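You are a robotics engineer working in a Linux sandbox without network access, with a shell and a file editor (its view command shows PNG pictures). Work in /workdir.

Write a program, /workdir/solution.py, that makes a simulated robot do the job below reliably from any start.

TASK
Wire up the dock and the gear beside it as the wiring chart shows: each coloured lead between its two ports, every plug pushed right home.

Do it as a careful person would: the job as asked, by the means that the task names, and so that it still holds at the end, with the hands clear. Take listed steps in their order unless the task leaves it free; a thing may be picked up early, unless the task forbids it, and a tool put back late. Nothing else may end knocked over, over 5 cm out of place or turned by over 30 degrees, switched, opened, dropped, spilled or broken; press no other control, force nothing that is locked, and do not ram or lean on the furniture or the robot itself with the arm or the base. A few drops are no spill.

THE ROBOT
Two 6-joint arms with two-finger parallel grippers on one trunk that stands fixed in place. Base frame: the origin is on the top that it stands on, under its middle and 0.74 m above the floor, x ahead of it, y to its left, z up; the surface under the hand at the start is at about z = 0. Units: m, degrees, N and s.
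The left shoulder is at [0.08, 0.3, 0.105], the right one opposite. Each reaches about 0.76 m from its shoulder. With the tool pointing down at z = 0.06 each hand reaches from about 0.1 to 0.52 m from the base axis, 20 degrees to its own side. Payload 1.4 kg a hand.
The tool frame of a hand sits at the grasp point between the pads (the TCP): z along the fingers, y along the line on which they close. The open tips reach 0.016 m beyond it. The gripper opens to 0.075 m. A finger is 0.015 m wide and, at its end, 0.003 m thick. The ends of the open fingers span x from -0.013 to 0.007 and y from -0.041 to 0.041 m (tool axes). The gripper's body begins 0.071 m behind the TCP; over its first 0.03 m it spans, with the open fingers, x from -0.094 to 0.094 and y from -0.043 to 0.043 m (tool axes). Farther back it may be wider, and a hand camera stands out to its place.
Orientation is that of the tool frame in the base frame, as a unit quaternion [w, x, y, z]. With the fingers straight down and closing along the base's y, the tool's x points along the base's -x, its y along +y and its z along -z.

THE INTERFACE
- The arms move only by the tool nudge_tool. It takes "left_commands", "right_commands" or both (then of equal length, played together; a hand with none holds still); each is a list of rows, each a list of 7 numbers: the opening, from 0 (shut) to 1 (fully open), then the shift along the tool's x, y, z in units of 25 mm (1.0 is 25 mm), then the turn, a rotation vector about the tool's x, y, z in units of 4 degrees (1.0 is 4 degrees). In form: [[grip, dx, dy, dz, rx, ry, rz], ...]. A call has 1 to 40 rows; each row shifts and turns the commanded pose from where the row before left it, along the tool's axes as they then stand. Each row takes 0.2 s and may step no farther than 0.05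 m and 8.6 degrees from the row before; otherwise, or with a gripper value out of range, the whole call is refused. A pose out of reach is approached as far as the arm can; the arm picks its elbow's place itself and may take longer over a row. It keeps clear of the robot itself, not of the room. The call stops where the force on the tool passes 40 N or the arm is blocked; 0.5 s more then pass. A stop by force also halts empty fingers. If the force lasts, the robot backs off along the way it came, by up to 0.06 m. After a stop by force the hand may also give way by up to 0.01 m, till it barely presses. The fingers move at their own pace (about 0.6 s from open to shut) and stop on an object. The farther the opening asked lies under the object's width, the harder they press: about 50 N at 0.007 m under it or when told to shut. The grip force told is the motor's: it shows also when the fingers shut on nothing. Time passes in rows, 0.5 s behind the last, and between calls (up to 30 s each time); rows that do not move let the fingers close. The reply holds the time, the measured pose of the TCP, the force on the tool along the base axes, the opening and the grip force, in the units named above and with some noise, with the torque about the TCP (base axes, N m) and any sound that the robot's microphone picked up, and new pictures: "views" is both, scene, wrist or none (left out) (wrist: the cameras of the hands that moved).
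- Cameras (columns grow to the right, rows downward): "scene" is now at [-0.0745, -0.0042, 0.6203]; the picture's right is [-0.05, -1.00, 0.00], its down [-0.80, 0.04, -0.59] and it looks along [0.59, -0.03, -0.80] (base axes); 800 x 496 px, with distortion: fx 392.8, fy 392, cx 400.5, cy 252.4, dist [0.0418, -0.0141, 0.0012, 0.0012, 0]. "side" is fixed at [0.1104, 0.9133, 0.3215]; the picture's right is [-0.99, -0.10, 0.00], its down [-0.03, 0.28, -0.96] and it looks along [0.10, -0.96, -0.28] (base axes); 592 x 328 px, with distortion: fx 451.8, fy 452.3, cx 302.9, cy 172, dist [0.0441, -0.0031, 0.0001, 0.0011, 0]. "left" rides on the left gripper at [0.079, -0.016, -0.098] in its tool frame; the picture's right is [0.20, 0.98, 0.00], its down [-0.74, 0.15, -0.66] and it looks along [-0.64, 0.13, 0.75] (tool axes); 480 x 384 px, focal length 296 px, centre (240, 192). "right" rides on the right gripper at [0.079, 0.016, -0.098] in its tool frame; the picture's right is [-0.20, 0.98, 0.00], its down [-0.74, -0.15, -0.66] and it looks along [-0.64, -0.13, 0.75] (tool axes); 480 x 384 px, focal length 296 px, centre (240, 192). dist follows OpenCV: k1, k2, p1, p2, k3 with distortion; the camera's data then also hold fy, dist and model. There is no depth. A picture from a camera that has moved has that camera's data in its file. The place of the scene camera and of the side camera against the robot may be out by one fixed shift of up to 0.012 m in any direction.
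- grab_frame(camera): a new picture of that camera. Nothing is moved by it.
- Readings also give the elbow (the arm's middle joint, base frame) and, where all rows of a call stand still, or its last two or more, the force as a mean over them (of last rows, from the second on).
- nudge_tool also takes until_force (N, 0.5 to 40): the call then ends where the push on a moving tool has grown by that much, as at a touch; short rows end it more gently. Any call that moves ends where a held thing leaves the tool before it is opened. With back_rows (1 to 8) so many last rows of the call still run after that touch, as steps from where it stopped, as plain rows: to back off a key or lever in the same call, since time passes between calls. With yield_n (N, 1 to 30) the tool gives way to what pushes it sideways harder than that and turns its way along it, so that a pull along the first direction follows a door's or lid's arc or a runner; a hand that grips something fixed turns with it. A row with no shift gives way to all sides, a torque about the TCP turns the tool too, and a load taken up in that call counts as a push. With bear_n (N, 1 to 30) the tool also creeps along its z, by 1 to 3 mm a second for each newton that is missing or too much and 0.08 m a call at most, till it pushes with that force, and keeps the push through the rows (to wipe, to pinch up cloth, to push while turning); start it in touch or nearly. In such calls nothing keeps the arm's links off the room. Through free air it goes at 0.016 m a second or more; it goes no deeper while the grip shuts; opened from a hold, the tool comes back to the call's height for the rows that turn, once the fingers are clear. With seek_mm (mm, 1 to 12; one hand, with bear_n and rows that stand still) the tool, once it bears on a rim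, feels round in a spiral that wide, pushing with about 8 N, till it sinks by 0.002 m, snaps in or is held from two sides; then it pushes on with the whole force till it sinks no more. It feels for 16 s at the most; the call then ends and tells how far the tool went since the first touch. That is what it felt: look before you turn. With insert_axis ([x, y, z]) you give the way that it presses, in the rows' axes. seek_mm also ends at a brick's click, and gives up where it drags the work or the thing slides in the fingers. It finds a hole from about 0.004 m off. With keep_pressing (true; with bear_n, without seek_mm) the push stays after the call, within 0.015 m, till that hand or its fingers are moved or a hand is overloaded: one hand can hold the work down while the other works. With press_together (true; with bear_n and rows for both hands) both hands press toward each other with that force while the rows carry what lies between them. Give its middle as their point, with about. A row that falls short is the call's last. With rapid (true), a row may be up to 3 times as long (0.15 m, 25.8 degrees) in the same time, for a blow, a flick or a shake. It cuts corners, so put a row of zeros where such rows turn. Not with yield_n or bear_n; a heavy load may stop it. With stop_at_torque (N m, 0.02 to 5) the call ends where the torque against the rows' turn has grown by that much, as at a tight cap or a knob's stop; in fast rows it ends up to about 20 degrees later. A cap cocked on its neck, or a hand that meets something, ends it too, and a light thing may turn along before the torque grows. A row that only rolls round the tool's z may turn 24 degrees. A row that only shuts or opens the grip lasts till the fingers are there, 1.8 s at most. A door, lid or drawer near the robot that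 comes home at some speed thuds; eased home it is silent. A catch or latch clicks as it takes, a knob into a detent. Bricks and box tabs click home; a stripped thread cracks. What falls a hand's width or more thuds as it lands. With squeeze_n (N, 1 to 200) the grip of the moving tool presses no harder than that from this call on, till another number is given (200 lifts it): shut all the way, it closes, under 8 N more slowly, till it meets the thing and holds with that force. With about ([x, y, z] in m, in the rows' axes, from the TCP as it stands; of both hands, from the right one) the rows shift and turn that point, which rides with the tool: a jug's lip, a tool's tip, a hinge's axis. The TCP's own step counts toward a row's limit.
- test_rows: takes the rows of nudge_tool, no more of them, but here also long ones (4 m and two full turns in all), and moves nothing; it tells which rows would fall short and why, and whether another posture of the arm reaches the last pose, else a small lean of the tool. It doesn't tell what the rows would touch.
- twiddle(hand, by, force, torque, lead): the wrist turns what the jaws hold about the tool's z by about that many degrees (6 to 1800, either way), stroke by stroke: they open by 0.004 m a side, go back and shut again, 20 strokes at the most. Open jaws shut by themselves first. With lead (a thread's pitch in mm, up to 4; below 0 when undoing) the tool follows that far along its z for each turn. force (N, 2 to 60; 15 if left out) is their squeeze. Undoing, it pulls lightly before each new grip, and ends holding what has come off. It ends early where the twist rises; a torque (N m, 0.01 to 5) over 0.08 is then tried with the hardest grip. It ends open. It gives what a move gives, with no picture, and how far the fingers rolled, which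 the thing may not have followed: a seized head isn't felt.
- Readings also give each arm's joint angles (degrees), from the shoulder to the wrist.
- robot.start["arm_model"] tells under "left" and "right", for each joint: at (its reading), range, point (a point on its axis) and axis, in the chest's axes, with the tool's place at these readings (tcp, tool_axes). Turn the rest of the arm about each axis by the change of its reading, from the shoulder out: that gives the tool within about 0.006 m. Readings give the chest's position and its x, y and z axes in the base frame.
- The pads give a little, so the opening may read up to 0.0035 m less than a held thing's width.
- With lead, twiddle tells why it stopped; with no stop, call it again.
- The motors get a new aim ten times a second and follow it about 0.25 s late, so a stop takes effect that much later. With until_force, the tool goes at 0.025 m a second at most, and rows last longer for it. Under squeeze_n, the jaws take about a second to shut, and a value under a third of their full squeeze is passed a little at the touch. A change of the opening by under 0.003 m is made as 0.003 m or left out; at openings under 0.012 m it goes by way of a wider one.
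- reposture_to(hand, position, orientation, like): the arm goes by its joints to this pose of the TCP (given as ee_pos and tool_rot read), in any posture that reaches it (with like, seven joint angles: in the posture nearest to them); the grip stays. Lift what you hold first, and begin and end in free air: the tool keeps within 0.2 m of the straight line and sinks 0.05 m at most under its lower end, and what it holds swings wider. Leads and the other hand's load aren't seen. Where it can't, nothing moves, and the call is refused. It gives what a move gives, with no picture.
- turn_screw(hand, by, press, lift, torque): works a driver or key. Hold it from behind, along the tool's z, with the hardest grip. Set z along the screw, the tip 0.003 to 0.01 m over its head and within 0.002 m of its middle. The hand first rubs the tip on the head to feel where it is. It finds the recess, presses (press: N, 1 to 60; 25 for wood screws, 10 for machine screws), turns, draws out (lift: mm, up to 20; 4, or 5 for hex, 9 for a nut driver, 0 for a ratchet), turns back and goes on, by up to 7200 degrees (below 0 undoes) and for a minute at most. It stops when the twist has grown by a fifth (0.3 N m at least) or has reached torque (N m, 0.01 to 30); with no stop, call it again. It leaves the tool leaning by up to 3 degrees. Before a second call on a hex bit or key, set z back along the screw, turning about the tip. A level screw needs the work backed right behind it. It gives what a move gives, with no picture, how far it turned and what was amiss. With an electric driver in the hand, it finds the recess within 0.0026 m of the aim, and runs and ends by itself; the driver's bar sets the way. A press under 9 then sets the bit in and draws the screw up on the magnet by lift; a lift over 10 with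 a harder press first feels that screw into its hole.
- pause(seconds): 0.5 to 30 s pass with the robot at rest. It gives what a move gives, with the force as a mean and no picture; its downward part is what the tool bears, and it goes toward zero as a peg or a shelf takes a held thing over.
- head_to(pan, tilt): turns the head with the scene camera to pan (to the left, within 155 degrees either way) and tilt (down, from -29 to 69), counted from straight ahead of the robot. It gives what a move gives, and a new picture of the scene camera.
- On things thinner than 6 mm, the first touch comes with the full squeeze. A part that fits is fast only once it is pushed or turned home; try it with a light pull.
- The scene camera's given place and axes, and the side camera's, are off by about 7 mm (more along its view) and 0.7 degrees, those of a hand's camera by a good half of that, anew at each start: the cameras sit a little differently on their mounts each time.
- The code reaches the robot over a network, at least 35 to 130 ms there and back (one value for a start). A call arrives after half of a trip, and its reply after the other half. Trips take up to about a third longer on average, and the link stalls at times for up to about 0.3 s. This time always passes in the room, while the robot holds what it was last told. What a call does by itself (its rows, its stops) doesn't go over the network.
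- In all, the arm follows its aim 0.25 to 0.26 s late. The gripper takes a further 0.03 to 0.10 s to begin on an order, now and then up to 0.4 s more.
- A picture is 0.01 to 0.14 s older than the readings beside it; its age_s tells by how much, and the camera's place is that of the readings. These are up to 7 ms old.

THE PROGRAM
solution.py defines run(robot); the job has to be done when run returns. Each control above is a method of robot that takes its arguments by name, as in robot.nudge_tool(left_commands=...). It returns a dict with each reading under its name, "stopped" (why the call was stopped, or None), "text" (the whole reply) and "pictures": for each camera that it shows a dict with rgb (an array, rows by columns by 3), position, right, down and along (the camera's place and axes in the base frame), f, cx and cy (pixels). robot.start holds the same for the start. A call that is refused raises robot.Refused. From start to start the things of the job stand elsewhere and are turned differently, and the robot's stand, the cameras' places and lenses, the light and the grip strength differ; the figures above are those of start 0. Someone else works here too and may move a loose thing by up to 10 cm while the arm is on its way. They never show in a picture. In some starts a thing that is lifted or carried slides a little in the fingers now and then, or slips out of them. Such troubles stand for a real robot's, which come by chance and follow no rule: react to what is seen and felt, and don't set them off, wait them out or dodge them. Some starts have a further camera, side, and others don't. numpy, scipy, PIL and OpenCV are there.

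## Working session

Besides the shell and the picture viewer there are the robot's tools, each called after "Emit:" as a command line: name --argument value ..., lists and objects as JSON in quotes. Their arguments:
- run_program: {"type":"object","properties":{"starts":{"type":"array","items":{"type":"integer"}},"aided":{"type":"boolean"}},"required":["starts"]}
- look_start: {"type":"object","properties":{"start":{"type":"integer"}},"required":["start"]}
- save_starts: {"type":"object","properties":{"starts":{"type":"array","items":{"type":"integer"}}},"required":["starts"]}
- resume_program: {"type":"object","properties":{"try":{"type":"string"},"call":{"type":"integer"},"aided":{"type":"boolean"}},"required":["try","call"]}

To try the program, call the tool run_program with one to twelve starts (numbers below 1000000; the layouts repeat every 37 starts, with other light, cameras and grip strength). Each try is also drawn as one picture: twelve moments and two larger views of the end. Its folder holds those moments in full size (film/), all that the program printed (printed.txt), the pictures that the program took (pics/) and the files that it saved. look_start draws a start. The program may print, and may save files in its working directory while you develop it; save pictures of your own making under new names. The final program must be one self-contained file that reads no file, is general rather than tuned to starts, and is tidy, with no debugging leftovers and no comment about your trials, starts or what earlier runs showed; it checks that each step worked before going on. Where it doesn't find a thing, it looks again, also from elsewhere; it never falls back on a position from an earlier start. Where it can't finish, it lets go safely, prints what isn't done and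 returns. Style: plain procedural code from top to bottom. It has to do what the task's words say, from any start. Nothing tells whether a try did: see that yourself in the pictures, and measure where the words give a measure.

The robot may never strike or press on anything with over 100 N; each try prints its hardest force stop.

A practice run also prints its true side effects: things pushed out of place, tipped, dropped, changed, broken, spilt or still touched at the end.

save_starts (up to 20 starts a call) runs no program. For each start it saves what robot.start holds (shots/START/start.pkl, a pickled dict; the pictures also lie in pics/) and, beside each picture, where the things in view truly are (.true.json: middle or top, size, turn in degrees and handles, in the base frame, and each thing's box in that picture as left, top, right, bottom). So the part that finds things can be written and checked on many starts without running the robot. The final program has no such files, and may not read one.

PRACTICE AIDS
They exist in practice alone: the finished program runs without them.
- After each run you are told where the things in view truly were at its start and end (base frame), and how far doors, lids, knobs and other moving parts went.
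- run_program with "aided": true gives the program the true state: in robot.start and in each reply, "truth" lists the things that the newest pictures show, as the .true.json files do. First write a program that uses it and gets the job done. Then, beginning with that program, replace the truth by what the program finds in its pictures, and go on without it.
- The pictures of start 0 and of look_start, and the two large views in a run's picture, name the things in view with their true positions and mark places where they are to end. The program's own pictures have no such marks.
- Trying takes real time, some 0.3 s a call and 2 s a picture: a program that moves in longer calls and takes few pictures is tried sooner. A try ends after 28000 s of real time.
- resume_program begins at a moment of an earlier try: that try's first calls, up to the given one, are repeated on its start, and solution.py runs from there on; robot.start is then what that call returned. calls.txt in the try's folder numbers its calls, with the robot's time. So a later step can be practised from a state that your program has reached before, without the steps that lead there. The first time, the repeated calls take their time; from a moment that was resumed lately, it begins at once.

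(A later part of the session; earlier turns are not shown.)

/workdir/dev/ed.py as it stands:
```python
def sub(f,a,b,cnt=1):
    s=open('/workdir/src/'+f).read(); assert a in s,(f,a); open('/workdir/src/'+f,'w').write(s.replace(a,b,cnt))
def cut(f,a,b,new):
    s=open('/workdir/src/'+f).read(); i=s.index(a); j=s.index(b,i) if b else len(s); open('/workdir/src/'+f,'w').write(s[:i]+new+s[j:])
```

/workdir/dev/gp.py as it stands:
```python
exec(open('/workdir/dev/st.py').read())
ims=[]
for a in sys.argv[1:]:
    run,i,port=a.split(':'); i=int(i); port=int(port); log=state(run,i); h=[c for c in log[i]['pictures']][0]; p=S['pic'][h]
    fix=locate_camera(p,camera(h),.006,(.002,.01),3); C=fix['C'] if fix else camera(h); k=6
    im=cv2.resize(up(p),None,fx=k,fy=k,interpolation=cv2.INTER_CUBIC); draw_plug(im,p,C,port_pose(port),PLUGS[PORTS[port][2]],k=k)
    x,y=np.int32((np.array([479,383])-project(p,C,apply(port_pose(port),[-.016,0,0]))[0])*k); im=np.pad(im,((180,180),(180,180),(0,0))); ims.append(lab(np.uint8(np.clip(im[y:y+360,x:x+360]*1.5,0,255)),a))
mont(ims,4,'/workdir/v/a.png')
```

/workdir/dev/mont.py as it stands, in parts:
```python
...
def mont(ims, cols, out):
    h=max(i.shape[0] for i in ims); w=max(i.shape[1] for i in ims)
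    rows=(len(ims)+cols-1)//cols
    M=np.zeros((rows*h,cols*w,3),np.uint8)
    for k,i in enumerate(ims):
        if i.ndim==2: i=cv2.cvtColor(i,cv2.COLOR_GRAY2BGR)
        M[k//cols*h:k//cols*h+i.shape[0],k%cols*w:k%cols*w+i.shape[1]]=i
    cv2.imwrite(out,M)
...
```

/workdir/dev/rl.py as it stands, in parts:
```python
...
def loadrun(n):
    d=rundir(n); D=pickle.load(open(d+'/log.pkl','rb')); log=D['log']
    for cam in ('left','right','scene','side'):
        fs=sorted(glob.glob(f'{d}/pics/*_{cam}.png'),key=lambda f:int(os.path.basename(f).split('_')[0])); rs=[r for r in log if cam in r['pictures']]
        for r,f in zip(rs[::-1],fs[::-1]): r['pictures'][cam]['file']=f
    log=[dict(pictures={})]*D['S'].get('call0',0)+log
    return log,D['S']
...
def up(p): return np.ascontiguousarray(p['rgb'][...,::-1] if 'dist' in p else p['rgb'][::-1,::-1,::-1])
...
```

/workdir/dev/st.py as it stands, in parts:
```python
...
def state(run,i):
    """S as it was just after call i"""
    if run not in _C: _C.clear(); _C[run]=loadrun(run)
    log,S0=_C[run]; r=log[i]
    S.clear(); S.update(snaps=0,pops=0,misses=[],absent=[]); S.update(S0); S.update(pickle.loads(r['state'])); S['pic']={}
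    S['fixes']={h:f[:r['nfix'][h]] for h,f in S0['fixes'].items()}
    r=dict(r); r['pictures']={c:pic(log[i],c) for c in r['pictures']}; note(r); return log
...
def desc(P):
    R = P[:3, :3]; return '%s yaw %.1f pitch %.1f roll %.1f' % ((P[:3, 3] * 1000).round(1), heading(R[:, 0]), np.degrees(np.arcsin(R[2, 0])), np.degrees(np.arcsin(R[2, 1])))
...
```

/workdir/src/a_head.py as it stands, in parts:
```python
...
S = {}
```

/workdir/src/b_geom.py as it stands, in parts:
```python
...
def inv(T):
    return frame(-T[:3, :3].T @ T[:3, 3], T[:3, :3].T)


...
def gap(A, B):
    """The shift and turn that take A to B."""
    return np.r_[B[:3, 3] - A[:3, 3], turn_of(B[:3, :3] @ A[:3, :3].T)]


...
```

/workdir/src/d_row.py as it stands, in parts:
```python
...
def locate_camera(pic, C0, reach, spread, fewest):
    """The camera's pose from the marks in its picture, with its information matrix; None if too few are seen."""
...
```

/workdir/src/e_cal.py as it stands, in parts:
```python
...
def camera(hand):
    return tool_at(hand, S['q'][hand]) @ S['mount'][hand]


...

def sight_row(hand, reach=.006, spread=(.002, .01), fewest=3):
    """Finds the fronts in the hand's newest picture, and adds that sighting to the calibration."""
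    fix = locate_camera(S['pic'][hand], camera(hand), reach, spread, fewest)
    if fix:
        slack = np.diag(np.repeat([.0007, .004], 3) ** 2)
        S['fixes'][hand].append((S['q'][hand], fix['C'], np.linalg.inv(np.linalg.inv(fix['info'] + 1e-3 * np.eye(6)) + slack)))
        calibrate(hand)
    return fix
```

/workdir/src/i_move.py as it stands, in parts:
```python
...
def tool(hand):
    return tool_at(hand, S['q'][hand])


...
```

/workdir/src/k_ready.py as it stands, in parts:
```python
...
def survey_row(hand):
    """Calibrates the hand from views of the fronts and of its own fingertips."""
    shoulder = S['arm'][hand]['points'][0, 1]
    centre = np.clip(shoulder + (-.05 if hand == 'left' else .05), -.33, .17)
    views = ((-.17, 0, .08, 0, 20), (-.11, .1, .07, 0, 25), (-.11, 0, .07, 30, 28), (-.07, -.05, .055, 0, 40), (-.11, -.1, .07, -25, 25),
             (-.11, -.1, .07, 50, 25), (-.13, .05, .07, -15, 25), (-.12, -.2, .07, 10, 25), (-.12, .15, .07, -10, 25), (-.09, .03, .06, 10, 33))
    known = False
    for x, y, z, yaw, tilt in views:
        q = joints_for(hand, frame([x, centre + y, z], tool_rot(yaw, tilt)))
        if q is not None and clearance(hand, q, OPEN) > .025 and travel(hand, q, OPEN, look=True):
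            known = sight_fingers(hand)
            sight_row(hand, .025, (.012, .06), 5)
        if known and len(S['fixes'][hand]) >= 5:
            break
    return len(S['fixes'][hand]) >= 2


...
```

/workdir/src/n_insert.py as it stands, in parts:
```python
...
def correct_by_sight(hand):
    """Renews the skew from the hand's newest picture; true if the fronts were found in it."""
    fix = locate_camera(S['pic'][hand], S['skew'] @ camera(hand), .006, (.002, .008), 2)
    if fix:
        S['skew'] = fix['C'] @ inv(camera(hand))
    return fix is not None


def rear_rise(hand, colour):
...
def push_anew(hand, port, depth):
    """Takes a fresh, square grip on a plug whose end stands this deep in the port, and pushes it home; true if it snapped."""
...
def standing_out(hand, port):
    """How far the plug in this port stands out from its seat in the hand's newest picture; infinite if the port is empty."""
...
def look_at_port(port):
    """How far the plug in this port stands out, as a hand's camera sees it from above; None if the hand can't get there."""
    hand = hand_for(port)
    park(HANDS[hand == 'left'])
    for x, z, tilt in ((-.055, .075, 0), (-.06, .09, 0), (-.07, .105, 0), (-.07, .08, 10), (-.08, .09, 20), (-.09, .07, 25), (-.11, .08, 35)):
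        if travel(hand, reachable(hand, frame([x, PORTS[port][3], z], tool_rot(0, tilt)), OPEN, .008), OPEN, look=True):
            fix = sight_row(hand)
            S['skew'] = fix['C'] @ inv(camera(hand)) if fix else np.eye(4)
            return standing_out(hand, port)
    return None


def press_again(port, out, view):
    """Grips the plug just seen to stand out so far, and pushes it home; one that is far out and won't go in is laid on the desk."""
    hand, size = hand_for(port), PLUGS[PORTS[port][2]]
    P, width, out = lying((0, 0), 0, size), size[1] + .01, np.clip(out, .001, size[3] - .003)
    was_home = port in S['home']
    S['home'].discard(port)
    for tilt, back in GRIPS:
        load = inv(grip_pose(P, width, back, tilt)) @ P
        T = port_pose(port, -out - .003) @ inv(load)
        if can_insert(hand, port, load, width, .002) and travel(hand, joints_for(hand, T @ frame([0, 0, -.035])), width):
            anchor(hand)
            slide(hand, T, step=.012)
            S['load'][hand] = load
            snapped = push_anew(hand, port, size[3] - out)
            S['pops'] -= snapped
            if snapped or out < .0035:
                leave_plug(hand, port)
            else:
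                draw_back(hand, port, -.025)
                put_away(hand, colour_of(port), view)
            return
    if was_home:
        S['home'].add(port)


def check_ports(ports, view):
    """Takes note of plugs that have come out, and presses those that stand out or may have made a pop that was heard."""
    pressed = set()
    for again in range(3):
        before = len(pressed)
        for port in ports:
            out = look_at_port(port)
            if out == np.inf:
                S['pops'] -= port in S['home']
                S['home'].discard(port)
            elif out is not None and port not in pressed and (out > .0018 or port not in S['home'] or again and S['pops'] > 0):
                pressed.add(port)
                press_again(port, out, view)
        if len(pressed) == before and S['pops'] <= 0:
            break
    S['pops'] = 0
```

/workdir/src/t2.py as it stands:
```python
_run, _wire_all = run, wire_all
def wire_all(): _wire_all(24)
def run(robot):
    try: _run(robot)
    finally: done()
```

```bash
cd /workdir; ./lg 38_8 717 742; ./lg 38_8 888 908;  ./lg 38_8 | grep look_at_port | awk '{printf "%s:%s=%s ",$1,$3,$5}'; rm -f v/a.png; python3 dev/gp.py 38_8:$(./lg 38_8 | grep "look_at_port 0" | head -1 | cut -d' ' -f1):0 38_8:$(./lg 38_8 | grep "look_at_port 0" | tail -1 | cut -d' ' -f1):0 37_27:730:6 37_27:759:1
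```

```text
722 look_at_port 0 -> 0.0045
740 push False [12.4 2.7 3.1] [13 2.7 3.2] [13.6 3.8 3.5] [14.1 4.4 4] [14.6 4.6 4.1] [15 4.8 4.5] [15.2 5.6 4.7] [13.8 5 3] [11.3 3.1 1.3] [10.1 1.4 0.5]
740 push_anew left 0 0.0095 -> False
741 >> heard: pop
889 press_again 6 -0.0018 -> None
890 look_at_port 7 -> -0.0004
904 >> stopped in row 1 (right hand): the force on the tool passed its limit at 40 N (the readings are from after the stop); the commanded pose is now the measured one
908 push False [10.4 2.2 2] [11.1 2.1 2.1] [11.6 2.9 2.3] [12.4 2.9 2.9] [12.8 3.3 3.2] [9.1 2.5 -0.1]STOP [12.9 3.4 3.8] [11.7 3.3 1.4] [9.2 2 0.3] [8.4 1.5 -0.4]
908 push_anew right 7 0.0080 -> False
722:0=0.0045 746:1=-0.0009 749:2=-0.0001 750:3=-0.0006 751:4=-0.0001 752:5=-0.0000 753:6=-0.0017 754:7=-0.0008 755:8=-0.0003 756:9=-0.0002 757:10=-0.0022 758:11=0.0002 761:0=inf 762:1=-0.0008 785:2=-0.0000 806:3=-0.0007 827:4=-0.0002 848:5=0.0001 869:6=-0.0018 890:7=-0.0004 911:8=-0.0005 932:9=-0.0005 953:10=-0.0024 974:11=0.0003 997:0=inf 998:1=-0.0012 1001:2=0.0001 1002:3=-0.0010 1003:4=-0.0001 1004:5=-0.0001 1005:6=-0.0019 1006:7=-0.0002 1007:8=-0.0005 1008:9=0.0001 1009:10=-0.0011 1010:11=0.0001 1044:0=-0.0012 1045:1=-0.0012 1048:2=-0.0001 1049:3=-0.0011 1050:4=-0.0000 1051:5=-0.0002 1052:6=-0.0016 1053:7=-0.0002 1054:8=-0.0005 1055:9=-0.0002 1056:10=-0.0010 1057:11=-0.0001 
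```

View /workdir/v/a.png

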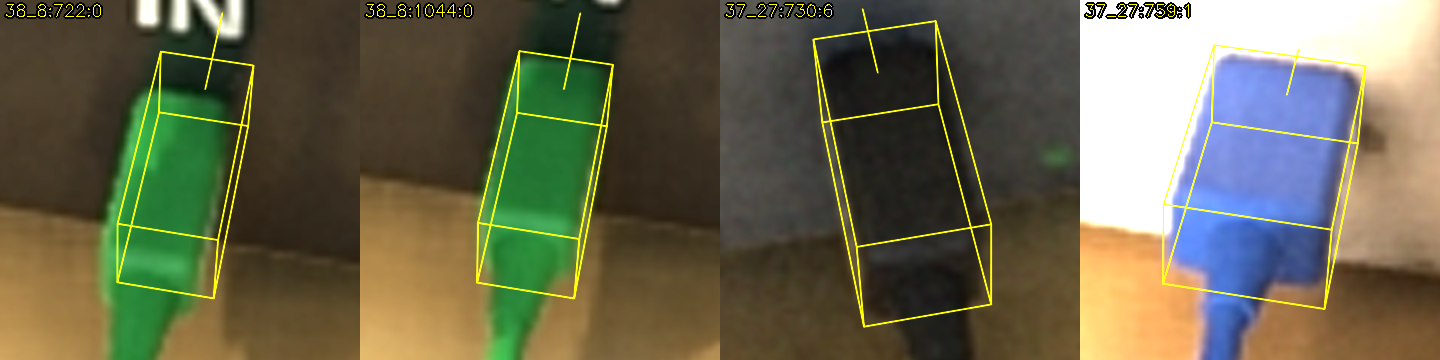

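```bash
cd /workdir; rm -f v/a.png; python3 - <<'E'
exec(open('/workdir/dev/st.py').read())
ims=[]
for i in (722,761,1044):
    state('38_8',i); h=list(S['pic'])[0]; p=S['pic'][h]; ims.append(up(p))
    for reach,spread in ((.006,(.002,.01)),(.012,(.005,.03))):
        fix=locate_camera(p,camera(h),reach,spread,3); print(i,h,desc(tool(h)),fix and (fix['marks'],gap(camera(h),fix['C'])*1000))
mont(ims,3,'/workdir/v/a.png')
E
```

```text
722 left [-69.6 328.1 108.2] yaw 179.5 pitch -0.3 roll -0.4 None
722 left [-69.6 328.1 108.2] yaw 179.5 pitch -0.3 roll -0.4 (array([0, 1, 3, 4, 5]), array([  2.5812,  -2.448 ,  -0.2917,   2.6612, -12.6242,   3.2274]))
761 left [-67.  331.6 105.8] yaw 179.2 pitch -0.3 roll -0.3 (array([0, 1, 2, 3, 4, 5]), array([ 2.2236, -1.0326,  0.2886, -3.4875, -3.7178,  1.8835]))
761 left [-67.  331.6 105.8] yaw 179.2 pitch -0.3 roll -0.3 (array([0, 1, 2, 3, 4, 5]), array([ 3.4814, -1.0646,  1.4791, -3.3673,  4.4311,  1.9199]))
1044 left [-70.9 330.9 105.5] yaw 179.4 pitch -0.1 roll -0.4 (array([0, 1, 3, 4, 5]), array([-0.0261,  0.0547,  0.3764,  1.6847, -1.3436,  1.1057]))
1044 left [-70.9 330.9 105.5] yaw 179.4 pitch -0.1 roll -0.4 (array([0, 1, 3, 4, 5]), array([-0.2568, -0.6523,  0.5359,  3.9168, -1.5679,  3.3547]))
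```

View /workdir/v/a.png

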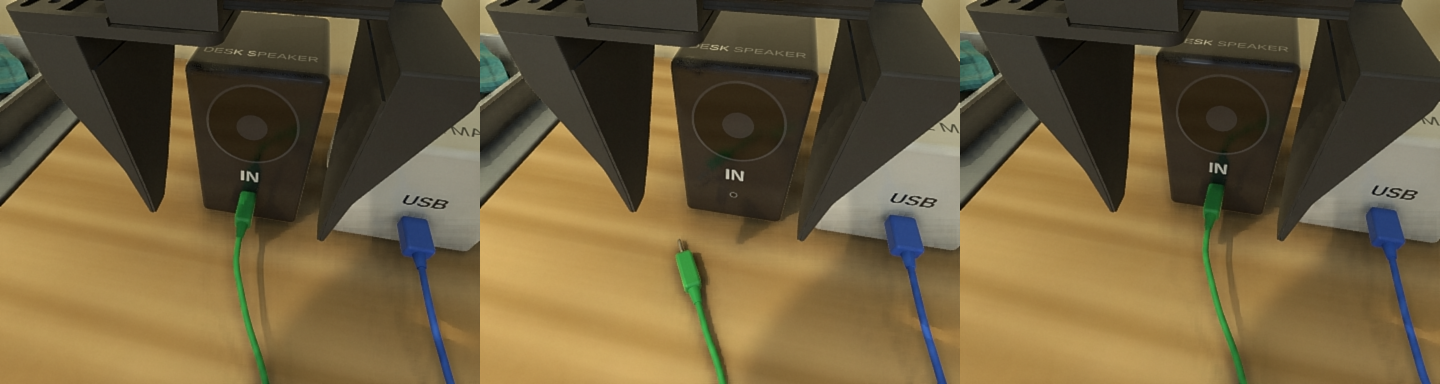

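```bash
cd /workdir; python3 - <<'E'
exec(open('/workdir/dev/ed.py').read())
cut('e_cal.py','def sight_row(','    if fix:','''def find_fronts(pic, C, fewest):
    """The camera's pose from the fronts, which are sought near where they are expected, and then farther off."""
    return locate_camera(pic, C, .006, (.002, .009), fewest) or locate_camera(pic, C, .014, (.005, .025), 3)


def sight_row(hand, roughly_known=False):
    """Finds the fronts in the hand's newest picture, and adds that sighting to the calibration."""
    pic, C = S['pic'][hand], camera(hand)
    fix = locate_camera(pic, C, .025, (.012, .06), 5) if roughly_known else find_fronts(pic, C, 3)
''')
sub('k_ready.py',"sight_row(hand, .025, (.012, .06), 5)","sight_row(hand, True)")
sub('n_insert.py',"locate_camera(S['pic'][hand], S['skew'] @ camera(hand), .006, (.002, .008), 2)","find_fronts(S['pic'][hand], S['skew'] @ camera(hand), 2)")
sub('n_insert.py','''            S['skew'] = fix['C'] @ inv(camera(hand)) if fix else np.eye(4)
            return standing_out(hand, port)
''','''            if fix:
                S['skew'] = fix['C'] @ inv(camera(hand))
                return standing_out(hand, port)
''')
sub('n_insert.py',"None if the hand can't get there","None if it gets no good view")
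sub('n_insert.py','''            snapped = push_anew(hand, port, size[3] - out)
            S['pops'] -= snapped
            if snapped or out < .0035:
''','''            if push_anew(hand, port, size[3] - out) or out < .004:
''')
cut('n_insert.py','def check_ports(',None,'''def check_ports(ports, view):
    """Takes note of plugs that have come out and presses those that stand out, and then looks again, since that may disturb others."""
    pressed = set()
    for _ in range(3):
        before, S['pops'] = len(pressed), 0
        for port in ports:
            out = look_at_port(port)
            if out == np.inf:
                S['home'].discard(port)
            elif out is not None and port not in pressed and (out > .0018 or port not in S['home']):
                pressed.add(port)
                press_again(port, out, view)
        if len(pressed) == before and not S['pops']:
            break
''')
E
./mk t2.py
```

```text
(no output)
```

Emit:
run_program --starts '[7,9,12,26,34,35,21,30]'

```text
start 7: the program ran to its end; ended at 34 s after 20 calls; force stops 0; side effects: none; picture: runs/039_start7/film.png
truly, at the start (base frame, m): green lead middle [0.418, 0.015, 0.003]; green plug middle [0.381, 0.16, 0.006], turned 4.0 degrees; green plug middle [0.434, 0.156, 0.006], turned 4.0 degrees; blue lead middle [0.137, 0.02, 0.003]; blue plug middle [0.102, 0.163, 0.006], turned 4.0 degrees; blue plug middle [0.154, 0.158, 0.006], turned 4.0 degrees; red lead middle [0.279, -0.169, 0.003]; red plug middle [0.329, -0.031, 0.006], turned -30.0 degrees; red plug middle [0.37, -0.064, 0.006], turned -30.0 degrees; yellow lead middle [0.277, -0.283, 0.005]; yellow plug middle [0.237, -0.141, 0.007], turned 5.0 degrees; yellow plug middle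 [0.29, -0.142, 0.007], turned 6.0 degrees; black lead middle [0.234, -0.369, 0.003]; black plug middle [0.136, -0.258, 0.007], turned 33.0 degrees; black plug middle [0.185, -0.241, 0.007], turned 29.0 degrees; purple lead middle [0.425, -0.46, 0.003]
truly, at the end (base frame, m): green lead middle [0.418, 0.015, 0.003]; green plug middle [0.381, 0.16, 0.006], turned 4.0 degrees; green plug middle [0.434, 0.156, 0.006], turned 4.0 degrees; blue lead middle [0.137, 0.02, 0.003]; blue plug middle [0.102, 0.163, 0.006], turned 4.0 degrees; blue plug middle [0.154, 0.158, 0.006], turned 4.0 degrees; red lead middle [0.279, -0.169, 0.003]; red plug middle [0.329, -0.031, 0.006], turned -30.0 degrees; red plug middle [0.37, -0.064, 0.006], turned -30.0 degrees; yellow lead middle [0.277, -0.283, 0.005]; yellow plug middle [0.237, -0.141, 0.007], turned 5.0 degrees; yellow plug middle [0.29, -0.142, 0.007], turned 6.0 degrees; black lead middle [0.234, -0.369, 0.003]; black plug middle [0.136, -0.258, 0.007], turned 33.0 degrees; black plug middle [0.185, -0.241, 0.007], turned 29.0 degrees; purple lead middle [0.425, -0.46, 0.003]
Nothing is wired: the wiring chart could not be read

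start 9: the program ran to its end; ended at 1312 s after 828 calls; force stops 0; side effects: none; picture: runs/039_start9/film.png
truly, at the start (base frame, m): green lead middle [0.357, 0.145, 0.003]; green plug middle [0.358, 0.264, 0.006], turned 15.0 degrees; green plug middle [0.41, 0.27, 0.006], turned 15.0 degrees; blue lead middle [0.231, 0.329, 0.003]; blue plug middle [0.287, 0.464, 0.006], turned -33.0 degrees; blue plug middle [0.327, 0.43, 0.006], turned -33.0 degrees; red lead middle [0.421, -0.085, 0.003]; red plug middle [0.352, 0.036, 0.006], turned 31.0 degrees; red plug middle [0.4, 0.056, 0.006], turned 31.0 degrees; yellow lead middle [0.258, -0.167, 0.003]; yellow plug middle [0.21, -0.026, 0.007], turned 9.0 degrees; yellow plug middle [0.263, -0.026, 0.007], turned 9.0 degrees; black lead middle [0.239, -0.349, 0.003]; black plug middle [0.155, -0.229, 0.007], turned 25.0 degrees; black plug middle [0.205, -0.214, 0.007], turned 25.0 degrees; purple lead middle [0.426, -0.408, 0.003]
truly, at the end (base frame, m): green lead middle [0.344, 0.254, 0.012]; green plug middle [0.458, 0.345, 0.03], turned -90.0 degrees; green plug middle [0.458, 0.115, 0.03], turned -90.0 degrees; blue lead middle [0.339, 0.145, 0.018]; blue plug middle [0.455, 0.225, 0.03], turned -90.0 degrees; blue plug middle [0.455, 0.065, 0.03], turned -90.0 degrees; red lead middle [0.398, -0.11, 0.013]; red plug middle [0.455, 0.015, 0.03], turned -90.0 degrees; red plug middle [0.455, -0.167, 0.03], turned -90.0 degrees; yellow lead middle [0.334, -0.164, 0.015]; yellow plug middle [0.457, -0.035, 0.03], turned -90.0 degrees; yellow plug middle [0.457, -0.252, 0.03], turned -90.0 degrees; black lead middle [0.262, -0.418, 0.007]; black plug middle [0.184, -0.275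, 0.007], turned -6.0 degrees; black plug middle [0.456, -0.396, 0.03], turned -90.0 degrees; purple lead middle [0.334, -0.421, 0.013]
Not done: the black lead is not in the DC port of the dock

start 12: the program ran to its end; ended at 34 s after 20 calls; force stops 0; side effects: none; picture: runs/039_start12/film.png
truly, at the start (base frame, m): green lead middle [0.41, 0.149, 0.005]; green plug middle [0.461, 0.238, 0.006], turned 0.0 degrees; green plug middle [0.513, 0.23, 0.006], turned 0.0 degrees; blue lead middle [0.349, 0.009, 0.003]; blue plug middle [0.242, 0.11, 0.006], turned 37.0 degrees; blue plug middle [0.289, 0.135, 0.006], turned 37.0 degrees; red lead middle [0.311, -0.276, 0.003]; red plug middle [0.357, -0.137, 0.006], turned -30.0 degrees; red plug middle [0.399, -0.17, 0.006], turned -27.0 degrees; yellow lead middle [0.281, -0.32, 0.004]; yellow plug middle [0.227, -0.182, 0.007], turned 12.0 degrees; yellow plug middle [0.28, -0.178, 0.007], turned 14.0 degrees; black lead middle [0.101, -0.488, 0.003]; black plug middle [0.156, -0.352, 0.007], turned -32.0 degrees; black plug middle [0.196, -0.386, 0.007], turned -32.0 degrees; purple lead middle [0.321, -0.629, 0.003]
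truly, at the end (base frame, m): green lead middle [0.41, 0.149, 0.005]; green plug middle [0.461, 0.238, 0.006], turned 0.0 degrees; green plug middle [0.513, 0.23, 0.006], turned 0.0 degrees; blue lead middle [0.349, 0.009, 0.003]; blue plug middle [0.242, 0.11, 0.006], turned 37.0 degrees; blue plug middle [0.289, 0.135, 0.006], turned 37.0 degrees; red lead middle [0.311, -0.276, 0.003]; red plug middle [0.357, -0.137, 0.006], turned -30.0 degrees; red plug middle [0.399, -0.17, 0.006], turned -27.0 degrees; yellow lead middle [0.281, -0.32, 0.004]; yellow plug middle [0.227, -0.182, 0.007], turned 12.0 degrees; yellow plug middle [0.28, -0.178, 0.007], turned 14.0 degrees; black lead middle [0.101, -0.488, 0.003]; black plug middle [0.156, -0.352, 0.007], turned -32.0 degrees; black plug middle [0.196, -0.386, 0.007], turned -32.0 degrees; purple lead middle [0.321, -0.629, 0.003]
Nothing is wired: the wiring chart could not be read

start 26: the program ran to its end; ended at 2932 s after 1471 calls; force stops 0; side effects: none; picture: runs/039_start26/film.png
truly, at the start (base frame, m): green lead middle [0.328, 0.042, 0.005]; green plug middle [0.374, 0.185, 0.006], turned -29.0 degrees; green plug middle [0.418, 0.151, 0.006], turned -25.0 degrees; blue lead middle [0.32, 0.109, 0.003]; blue plug middle [0.272, 0.248, 0.006], turned 6.0 degrees; blue plug middle [0.324, 0.246, 0.006], turned 5.0 degrees; red lead middle [0.434, -0.288, 0.003]; red plug middle [0.38, -0.165, 0.006], turned 31.0 degrees; red plug middle [0.428, -0.144, 0.006], turned 31.0 degrees; yellow lead middle [0.245, -0.32, 0.003]; yellow plug middle [0.242, -0.171, 0.007], turned -9.0 degrees; yellow plug middle [0.292, -0.186, 0.007], turned -9.0 degrees; black lead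 middle [0.112, -0.468, 0.003]; black plug middle [0.147, -0.325, 0.007], turned -24.0 degrees; black plug middle [0.191, -0.353, 0.007], turned -24.0 degrees; purple lead middle [0.321, -0.589, 0.003]
truly, at the end (base frame, m): green lead middle [0.372, 0.018, 0.018]; green plug middle [0.458, -0.085, 0.03], turned 89.0 degrees; green plug middle [0.458, 0.145, 0.03], turned 91.0 degrees; blue lead middle [0.385, -0.012, 0.025]; blue plug middle [0.455, 0.025, 0.03], turned -90.0 degrees; blue plug middle [0.455, -0.134, 0.03], turned -92.0 degrees; red lead middle [0.403, -0.307, 0.013]; red plug middle [0.455, -0.185, 0.03], turned -90.0 degrees; red plug middle [0.455, -0.367, 0.031], turned -90.0 degrees; yellow lead middle [0.335, -0.367, 0.015]; yellow plug middle [0.457, -0.235, 0.03], turned -90.0 degrees; yellow plug middle [0.457, -0.452, 0.03], turned -90.0 degrees; black lead middle [0.366, -0.457, 0.013]; black plug middle [0.455, -0.596, 0.031], turned -90.0 degrees; black plug middle [0.456, -0.285, 0.03], turned -89.0 degrees; purple lead middle [0.319, -0.584, 0.011]

start 34: the program ran to its end; ended at 2716 s after 1383 calls; force stops 4, the hardest at 57 N; side effects: none; picture: runs/039_start34/film.png
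truly, at the start (base frame, m): green lead middle [0.376, 0.283, 0.003]; green plug middle [0.401, 0.43, 0.006], turned -21.0 degrees; green plug middle [0.449, 0.406, 0.006], turned -18.0 degrees; blue lead middle [0.373, 0.324, 0.005]; blue plug middle [0.289, 0.444, 0.006], turned 21.0 degrees; blue plug middle [0.34, 0.459, 0.006], turned 25.0 degrees; red lead middle [0.437, -0.065, 0.003]; red plug middle [0.385, 0.051, 0.006], turned 39.0 degrees; red plug middle [0.431, 0.078, 0.006], turned 39.0 degrees; yellow lead middle [0.309, -0.175, 0.003]; yellow plug middle [0.3, -0.027, 0.007], turned -6.0 degrees; yellow plug middle [0.35, -0.04, 0.007], turned -6.0 degrees; black lead middle [0.421, -0.5, 0.003]; black plug middle [0.365, -0.364, 0.007], turned 12.0 degrees; black plug middle [0.418, -0.361, 0.007], turned 12.0 degrees; purple lead middle [0.437, -0.349, 0.029]
truly, at the end (base frame, m): green lead middle [0.374, 0.212, 0.014]; green plug middle [0.458, 0.345, 0.03], turned -89.0 degrees; green plug middle [0.458, 0.115, 0.03], turned -90.0 degrees; blue lead middle [0.354, 0.199, 0.024]; blue plug middle [0.455, 0.225, 0.03], turned -90.0 degrees; blue plug middle [0.455, 0.065, 0.03], turned -90.0 degrees; red lead middle [0.341, -0.087, 0.013]; red plug middle [0.456, 0.015, 0.03], turned -90.0 degrees; red plug middle [0.455, -0.167, 0.031], turned -91.0 degrees; yellow lead middle [0.329, -0.157, 0.013]; yellow plug middle [0.458, -0.035, 0.03], turned -90.0 degrees; yellow plug middle [0.457, -0.252, 0.03], turned -90.0 degrees; black lead middle [0.408, -0.266, 0.022]; black plug middle [0.455, -0.086, 0.03], turned -86.0 degrees; black plug middle [0.455, -0.395, 0.03], turned -92.0 degrees; purple lead middle [0.449, -0.363, 0.035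]
Not done: the purple lead is not in the 12 V port of the power unit

start 35: the program ran to its end; ended at 93 s after 49 calls; force stops 0; side effects: none; picture: runs/039_start35/film.png
truly, at the start (base frame, m): green lead middle [0.291, 0.482, 0.003]; green plug middle [0.325, 0.631, 0.006], turned -32.0 degrees; green plug middle [0.365, 0.597, 0.006], turned -32.0 degrees; blue lead middle [0.197, 0.44, 0.003]; blue plug middle [0.228, 0.583, 0.006], turned -22.0 degrees; blue plug middle [0.273, 0.556, 0.006], turned -22.0 degrees; red lead middle [0.399, 0.09, 0.003]; red plug middle [0.389, 0.236, 0.006], turned -6.0 degrees; red plug middle [0.44, 0.223, 0.006], turned -6.0 degrees; yellow lead middle [0.148, 0.09, 0.003]; yellow plug middle [0.198, 0.23, 0.007], turned -29.0 degrees; yellow plug middle [0.239, 0.198, 0.007], turned -29.0 degrees; black lead middle [0.092, -0.065, 0.004]; black plug middle [0.128, 0.077, 0.007], turned -25.0 degrees; black plug middle [0.173, 0.049, 0.007], turned -24.0 degrees; purple lead middle [0.385, -0.226, 0.003]
truly, at the end (base frame, m): green lead middle [0.291, 0.482, 0.003]; green plug middle [0.325, 0.631, 0.006], turned -32.0 degrees; green plug middle [0.365, 0.597, 0.006], turned -32.0 degrees; blue lead middle [0.197, 0.44, 0.003]; blue plug middle [0.228, 0.583, 0.006], turned -22.0 degrees; blue plug middle [0.273, 0.556, 0.006], turned -22.0 degrees; red lead middle [0.399, 0.09, 0.003]; red plug middle [0.389, 0.236, 0.006], turned -6.0 degrees; red plug middle [0.44, 0.223, 0.006], turned -6.0 degrees; yellow lead middle [0.148, 0.09, 0.003]; yellow plug middle [0.198, 0.23, 0.007], turned -29.0 degrees; yellow plug middle [0.239, 0.198, 0.007], turned -29.0 degrees;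 black lead middle [0.092, -0.065, 0.004]; black plug middle [0.128, 0.077, 0.007], turned -25.0 degrees; black plug middle [0.173, 0.049, 0.007], turned -24.0 degrees; purple lead middle [0.385, -0.226, 0.003]
Nothing is wired: the right hand does not see the ports

start 21: the program ran to its end; ended at 1885 s after 1271 calls; force stops 9, the hardest at 53 N; side effects: none; picture: runs/039_start21/film.png
truly, at the start (base frame, m): green lead middle [0.409, 0.238, 0.004]; green plug middle [0.333, 0.309, 0.006], turned 87.0 degrees; green plug middle [0.326, 0.368, 0.006], turned 49.0 degrees; blue lead middle [0.26, -0.062, 0.003]; blue plug middle [0.195, 0.073, 0.006], turned 8.0 degrees; blue plug middle [0.247, 0.072, 0.006], turned 8.0 degrees; red lead middle [0.367, -0.407, 0.003]; red plug middle [0.35, -0.282, 0.006], turned 25.0 degrees; red plug middle [0.401, -0.267, 0.006], turned 25.0 degrees; yellow lead middle [0.257, -0.311, 0.003]; yellow plug middle [0.203, -0.173, 0.007], turned 11.0 degrees; yellow plug middle [0.255, -0.17, 0.007], turned 11.0 degrees; black lead middle [0.124, -0.526, 0.003]; black plug middle [0.151, -0.381, 0.007], turned -20.0 degrees; black plug middle [0.197, -0.407, 0.007], turned -20.0 degrees; purple lead middle [0.432, -0.58, 0.003]
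truly, at the end (base frame, m): green lead middle [0.394, 0.008, 0.019]; green plug middle [0.458, 0.145, 0.03], turned -1.0 degrees; green plug middle [0.458, -0.085, 0.03], turned -90.0 degrees; blue lead middle [0.324, -0.075, 0.012]; blue plug middle [0.456, 0.025, 0.03], turned -90.0 degrees; blue plug middle [0.455, -0.135, 0.03], turned -90.0 degrees; red lead middle [0.33, -0.292, 0.019]; red plug middle [0.455, -0.185, 0.03], turned -90.0 degrees; red plug middle [0.455, -0.367, 0.03], turned -90.0 degrees; yellow lead middle [0.333, -0.332, 0.02]; yellow plug middle [0.457, -0.452, 0.03], turned -90.0 degrees; yellow plug middle [0.458, -0.235, 0.03], turned -90.0 degrees; black lead middle [0.412, -0.448, 0.018]; black plug middle [0.456, -0.596, 0.03], turned -90.0 degrees; black plug middle [0.454, -0.285, 0.03], turned -90.0 degrees; purple lead middle [0.331, -0.577, 0.011]

start 30: the program ran to its end; ended at 1824 s after 1107 calls; force stops 40, the hardest at 69 N; side effects: none; picture: runs/039_start30/film.png
truly, at the start (base frame, m): green lead middle [0.36, 0.164, 0.003]; green plug middle [0.396, 0.309, 0.006], turned -24.0 degrees; green plug middle [0.44, 0.281, 0.006], turned -24.0 degrees; blue lead middle [0.109, -0.011, 0.003]; blue plug middle [0.111, 0.136, 0.006], turned -11.0 degrees; blue plug middle [0.161, 0.119, 0.006], turned -11.0 degrees; red lead middle [0.395, -0.153, 0.003]; red plug middle [0.332, -0.021, 0.006], turned 16.0 degrees; red plug middle [0.384, -0.015, 0.006], turned 16.0 degrees; yellow lead middle [0.308, -0.2, 0.003]; yellow plug middle [0.224, -0.077, 0.007], turned 24.0 degrees; yellow plug middle [0.275, -0.063, 0.007], turned 24.0 degrees; black lead middle [0.219, -0.369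, 0.003]; black plug middle [0.197, -0.224, 0.007], turned -1.0 degrees; black plug middle [0.249, -0.233, 0.007], turned -1.0 degrees; purple lead middle [0.338, -0.513, 0.003]
truly, at the end (base frame, m): green lead middle [0.348, 0.134, 0.013]; green plug middle [0.458, 0.015, 0.03], turned -90.0 degrees; green plug middle [0.458, 0.245, 0.03], turned -90.0 degrees; blue lead middle [0.32, 0.039, 0.011]; blue plug middle [0.455, 0.125, 0.03], turned -90.0 degrees; blue plug middle [0.455, -0.035, 0.03], turned -90.0 degrees; red lead middle [0.308, -0.035, 0.009]; red plug middle [0.455, -0.085, 0.03], turned -90.0 degrees; red plug middle [0.315, -0.06, 0.011], turned 172.0 degrees; yellow lead middle [0.389, -0.268, 0.012]; yellow plug middle [0.457, -0.136, 0.03], turned -86.0 degrees; yellow plug middle [0.457, -0.352, 0.03], turned -90.0 degrees; black lead middle [0.347, -0.351, 0.013]; black plug middle [0.456, -0.185, 0.03], turned -90.0 degrees; black plug middle [0.456, -0.496, 0.03], turned -90.0 degrees; purple lead middle [0.319, -0.486, 0.011]
Not done: the yellow lead is not in the LAN port of the dock
Not done: the red lead is not in the USB port of the drive
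```

```bash
cd /workdir; ./an 39
```

```text
== 039_start12 plain 0
16 get_ready -> the wiring chart could not be read  t 26
== 039_start21 plain 9
259 yellow(-217,20,102) Lr260c3x40 t020 DRAG(-193,-66,105) Lr270(-218,15,107)c36x31 t017 DRAG(-183,-69,113) Lr280(-205,11,103)c38x31 t150 R150 inr8F@369p13
378 yellow(-45,-275,-31) Lr381 t133 Lr388 t024 DRAG(-82,-229,-55) Lr397(-71,-214,-26) t197 Lr404(-67,-214,-39) DRAG- t153 NOSNAP431[4,-0,4] NOSNAP487[4,-0,4] NOSNAP512[4,-1,4] anewF anewF inr5F@523p12 ?5=inf
533 yellow(-269,23,88) Lr536 t150 R150 NOSNAP614[7,-2,-7] anewT inr5T@625p10
660 yellow(-27,-38,46) Lr661c64 PASS- t020 POP668 DRAG(-82,-86,43) Lr671(-41,-101,-30) t153 NOSNAP740[6,1,4] anewT inr8T@751p9 ?5=inf
796 black(-283,-186,160) Lr797 t119 PASS(-135,-351,30) Lr808(-201,-334,105) t119 PASS(-155,-370,-120) Lr819(-229,-377,-123) t163 Lr826(-228,-379,-117) t020 DRAG(-245,-297,-71) Lr836(-310,-269,-157) t119 R122 inr10F@922p13
931 black(-97,-387,-8) Lr934c35 t119 F40943 R122 inr10T@965p1
999 green(-157,494,176) Ll1000c2 t109 PASS(-157,337,30) Ll1011(-214,410,111)c17 t000 PASS- t000 DRAG(-214,410,111) Ll1024(-215,417,117) t000 PASS- t000 DRAG(-215,417,117) Ll1037(-194,429,104)c1 t109 R102 NOSNAP1111[1,1,-4] F401123 F401124 F401126 NOSNAP1126[38,3,22] F401134 F401136 F401137 F401138 NOSNAP1141[36,4,6] anewF F401142 anewF inl0F@1147p9 ?0=inf
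1157 green(-25,351,-21) Ll1160 t109 inl0T@1204p5
== 039_start26 plain 9
230 red(-50,47,120) Lr231 t169 R168 inr7T@297p7
406 green(-163,135,-139) Ll409c105x-7x-3x0x4x16x20x24x28x65 t048 DRAG(-108,233,-117) Ll420-
425 green(-13,355,61) Ll428 t000 R- Ll435(-11,361,63)c1 t018 DRAG(-67,322,27) Ll445(-108,356,90)c3x77 t109 R108 inl2T@475p1
480 green(-61,241,37) Ll481c92x-6x-2x8x12x16 t023 POP487 DRAG(-123,191,41) Ll490(-139,213,73)c57x23x27x54 t022 DRAG(-200,111,57) Ll500(-270,99,134)c5x46x50 t110 PASS(-177,317,-120) Ll511(-190,294,157)c2 t110 PASS(-127,337,30) Ll521(-128,337,76) t110 R110 inl0T@552p1 ?1=inf
573 blue(-14,215,-42) Lr574c32x40 t018 POP580 DRAG(-89,296,-43) Lr583(-52,313,3)c0x70x74 t168 inr1T@606p1 ?0=inf
667 None
672 None
672 FOLLOW None Lr680- Lr696- Lr701- Lr704- Lr708- Lr711- Lr713- Lr717- Lr719- Lr720- Lr722- Lr724- reach Lr729- Ll734- Lr741- Ll748- Ll759-
765 SEARCH None ?10=inf
784 None
784 FOLLOW None Lr804- Lr812- Lr816- Lr818- Lr821- Lr824- Ll829- Lr836- Ll848- Ll850- Ll854- Lr859- Lr861- Ll867-
868 SEARCH None ?10=inf
885 None Lr889- Lr905- Lr908- Lr912- Lr914- Lr917- Lr919- Lr923- Lr926- Lr929- Ll934- Ll952- Lr957- Lr959- Lr962- Ll968-
974 SEARCH None ?10=inf
993 None
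993 FOLLOW None Lr1016- Lr1019- Lr1022- Lr1029- Lr1031- reach Lr1035- Lr1036- Ll1047- reach Lr1053- Lr1063- Ll1068- Ll1070-
1071 SEARCH None ?10=inf
1090 None
1090 FOLLOW None Lr1110- Lr1119- Lr1122- Lr1125- Lr1133- Lr1137- Ll1144- Lr1149- Lr1153- Lr1155- Ll1167- Lr1173- Lr1175- Ll1181-
1181 SEARCH None ?10=inf
1198 None Lr1212- Lr1217- Lr1219- Lr1228- Lr1231- Ll1239- Ll1242- Lr1249- Ll1257-
1265 SEARCH None ?10=inf
1284 None t023 DRAG(-253,-227,133)
1295 FOLLOW black(-253,-227,133) Lr1297(-283,-188,131) t120 PASS(-167,-331,30) Lr1309-
1314 black(-279,-293,119) Lr1317 t120 PASS(-93,-388,-120) Lr1327(-108,-413,-110) t121 inr10F@1413p13
1420 black(-57,-394,-11) Lr1421 t120 inr10T@1467p5
== 039_start30 plain 11
384 green(-23,390,66) Ll385 t110 R110 F40409 F40410 F40411 F40414 F40415 F40416 F40419 F40420 F40421 F40424 F40425 F40426 F40429 F40430 F40431 F40434 F40435 F40436 F40439 F40440 F40441 F40444 F40445 F40446 F40449 F40450 F40451 F40454 F40455 F40456 F40459 F40460 F40461 F40464 F40465 F40466 F40469 F40470 F40471 inl2F@474p13
483 green(-66,122,0) Ll486c2 t107 NOSNAP513[9,0,3] anewT inl0T@524p1
529 green(-46,338,-16) Ll530c60x-2 t035 DRAG(-109,348,-22) Ll540(-53,397,7)c1 t107 inl2T@564p1 ?5=inf
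586 None
591 None t000 DRAG(30,-19,11)
600 FOLLOW yellow(30,-19,11) Lr602-
607 None t000 DRAG(-139,-164,120)
616 FOLLOW yellow(-139,-164,120) Lr618-
621 None
675 SEARCH None ?5=inf ?7=6.4 F40702 NOSNAP705[6,-1,1] anewF POP706 PRESS7 ?5=inf ?7=inf
735 None t020 POP744 DRAG(-166,-151,1)
746 FOLLOW red(-166,-151,1) Lr748(-89,-180,-93)c78 t200 R205 Lr761(-139,-199,-57)c5 t025 DRAG(-175,-143,-56) Lr770(-175,-139,-90)c5 t170 R110 Lr784(-172,-138,-73)c45 t040 DRAG(-190,-75,-73) Lr793(-172,-67,-46) t198 Lr800(-172,-67,-44) t198 ?4=inf
860 red(-175,-84,-125) Lr861c28 t110 PASS(-170,-168,90) Lr871(-175,-171,111)c42 t203 R110 Lr885(-176,-154,102)c7 t015 DRAG(-210,-197,38) Lr894(-258,-188,125) t198 R110 Lr907(-248,-172,121) t018 DRAG(-214,-215,130) Lr916(-208,-213,139) t195 PASS(-133,-196,-60)
930 red(-144,-204,-106) Lr933 t110 R110 Lr947 t018 DRAG(-128,-125,-106) Lr956(-129,-132,-106) t110 R110 Lr970(-123,-129,-77) t015 DRAG(-137,-65,-77) Lr979(-131,-74,-78) t110 R110 Lr993(-124,-77,-61) t110 R110
1011 red(-125,-76,-62) Lr1014 t110 R110 Lr1028 t020 DRAG(-146,-9,-73) Lr1037(-138,-11,-75)c23 t203 R200 Lr1051(-133,-19,-57)c32 t015 DRAG(-169,36,-57) Lr1060(-152,40,-38)c96 t198 R195 Lr1074(-164,50,126)c43 t110 R110
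1090 red(-155,13,-90) Ll1095-
1100 red(-153,12,-90) Ll1105-
== 039_start34 plain 8
62 black(-56,-354,95) Lr63c90x67x71x75 DRAG- t121 R117 inr10T@95p1
141 purple(-57,-209,103) Lr142 t119 LOST151 R122 F40166 F40167 F40168 NOSNAP179[239,4,131] heard: thud180 BLOCK182 anewF BLOCK187 anewF inr11F@190p1 F40192 ?11=inf
200 purple(-192,-335,138) Lr203 t119 PASS(-218,-330,-90) Lr213(-231,-325,-156)c0x43 t022 LOST219 DRAG(-231,-325,-156) Lr222(-232,-323,-154)c0x42 t020 DRAG(-172,-189,-110) Lr232(-211,-100,163)c0x83 t121 R121 inr9T@263p1
455 green(-72,162,89) Ll456c57 t000 R- Ll463(-58,156,51)c116 t027 DRAG(-128,141,4) Ll472(-167,176,119)c1x-3 t020 DRAG(-134,118,118) Ll481(-113,126,98)c20x79x83 t110 PASS(-163,317,-60) Ll492(-176,267,-110) t112 R110 NOSNAP546[5,0,2] anewT inl0T@557p5
592 None
597 None
597 FOLLOW None Lr623-
660 SEARCH None ?11=inf
681 None
681 FOLLOW None
735 SEARCH None ?11=inf
754 None
807 SEARCH None ?11=inf
828 None
828 FOLLOW None
879 SEARCH None ?11=inf
900 None t000 DRAG(30,-489,-17)
909 FOLLOW purple(30,-489,-17) Lr911-
914 None Lr938-
971 SEARCH None ?11=inf
990 None
990 FOLLOW None
1050 SEARCH None ?11=inf
1071 None
1071 FOLLOW None
1132 SEARCH None ?11=inf
1151 None
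1203 SEARCH None ?11=inf
1224 None
1224 FOLLOW None
1287 SEARCH None ?11=inf
1308 None
1308 FOLLOW None
1365 SEARCH None ?11=inf
== 039_start35 plain 0
47 get_ready -> the right hand does not see the ports  t 89 cpu 3.5
== 039_start7 plain 0
16 get_ready -> the wiring chart could not be read  t 25
== 039_start9 plain 11
181 black(-314,-229,88) Lr182 t119 R018 Lr196 reach t- R- Lr200(-284,-235,86) reach t- DRAG(-284,-235,86) Lr204(-284,-235,86) reach t- R- Lr208(-284,-235,87) reach t- DRAG(-284,-235,87) Lr212(-284,-235,87) reach t- R-
220 black(-287,-223,86) Lr223 reach t- R- Lr227(-284,-235,86) reach t- DRAG(-284,-235,86) Lr231(-284,-235,86) reach t- R- Lr235(-284,-235,87) reach t- DRAG(-284,-235,87) Lr239(-284,-235,86) reach t- R- Lr243(-284,-236,86) reach t- R-
318 black(-340,-216,96) Lr319 reach t- R- Lr323(-336,-226,98) t025 DRAG(-307,-299,114) Lr332(-286,-276,84) reach t- R- Lr336(-286,-276,83) reach t- DRAG(-286,-276,83) Lr340(-286,-276,83) reach t- R- Lr344(-286,-276,83) reach t- R-
352 black(-288,-264,83) Lr355 reach t- R- Lr359(-286,-276,83) reach t- DRAG(-286,-276,83) Lr363(-286,-276,83) reach t- R- Lr367(-286,-276,83) reach t- DRAG(-286,-276,83) Lr371(-286,-276,83) reach t- R- Lr375(-286,-276,83) reach t- R-
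519 black(-291,-266,82) Lr520 reach t- R- Lr524(-286,-276,83) reach t- DRAG(-286,-276,83) Lr528(-286,-275,83) reach t- R- Lr532(-286,-275,83) reach t- DRAG(-286,-275,83) Lr536(-286,-276,83) reach t- R- Lr540(-286,-275,83) reach t- R-
616 black(-291,-266,82) Lr617 reach t- R- Lr621(-286,-275,83) reach t- DRAG(-286,-275,83) Lr625(-286,-276,83) reach t- R- Lr629(-286,-275,83) reach t- DRAG(-286,-275,83) Lr633(-286,-276,83) reach t- R- Lr637(-286,-275,83) reach t- R-
645 black(-288,-263,83) Lr648 reach t- R- Lr652(-286,-275,83) reach t- DRAG(-286,-275,83) Lr656(-286,-276,83) reach t- R- Lr660(-286,-275,83) reach t- DRAG(-286,-275,83) Lr664(-286,-276,83) reach t- R- Lr668(-286,-276,83) reach t- R-
676 black(-294,-267,83) Lr679 reach t- R- Lr683(-286,-275,83) reach t- DRAG(-286,-275,83) Lr687(-286,-275,83) reach t- R- Lr691(-286,-275,83) reach t- DRAG(-286,-275,83) Lr695(-286,-275,83) reach t- R- Lr699(-286,-275,83) reach t- R-
705 black(-290,-266,83) Lr706 reach t- R- Lr710(-286,-275,83) reach t- DRAG(-286,-275,83) Lr714(-286,-275,83) reach t- R- Lr718(-286,-275,83) reach t- DRAG(-286,-275,83) Lr722(-286,-276,83) reach t- R- Lr726(-286,-275,83) reach t- R-
734 black(-291,-266,82) Lr737 reach t- R- Lr741(-286,-275,83) reach t- DRAG(-286,-275,83) Lr745(-286,-275,83) reach t- R- Lr749(-286,-275,83) reach t- DRAG(-286,-275,83) Lr753(-286,-275,84) reach t- R- Lr757(-286,-275,84) reach t- R-
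765 black(-288,-263,83) Lr768 reach t- R- Lr772(-286,-276,83) reach t- DRAG(-286,-276,83) Lr776(-287,-275,83) reach t- R- Lr780(-286,-275,84) reach t- DRAG(-286,-275,84) Lr784(-287,-275,84) reach t- R- Lr788(-286,-275,83) reach t- R-
794 black(-294,-268,83) Ll797 PASS- DRAG-
800 black(-290,-266,82) Lr803 reach t- R- Lr807(-286,-276,83) reach t- DRAG(-286,-276,83) Lr811(-286,-276,83) reach t- R- Lr815(-286,-275,83) reach t- DRAG(-286,-275,83) Lr819(-286,-276,83) reach t- R- Lr823(-286,-275,83) reach t- R-
```

```bash
cd /workdir; rm -f v/a.png; python3 - <<'E'
exec(open('/workdir/dev/st.py').read())
ims=[]
for run in ('39_7','39_12'):
    log,_=loadrun(run); idx=[i for i,r in enumerate(log) if 'scene' in r['pictures']]; print(idx)
    for i in idx[1:2]+idx[-3:-2]+idx[-1:]: ims.append(lab(up(pic(log[i],'scene'))[:330,130:660],f'{run}:{i}'))
mont(ims,3,'/workdir/v/a.png')
E
./lg 39_35
```

```text
[0, 7, 8, 9, 14, 15, 16]
[0, 7, 8, 9, 14, 15, 16]
47 get_ready -> the right hand does not see the ports t 89 cpu 3.5
```

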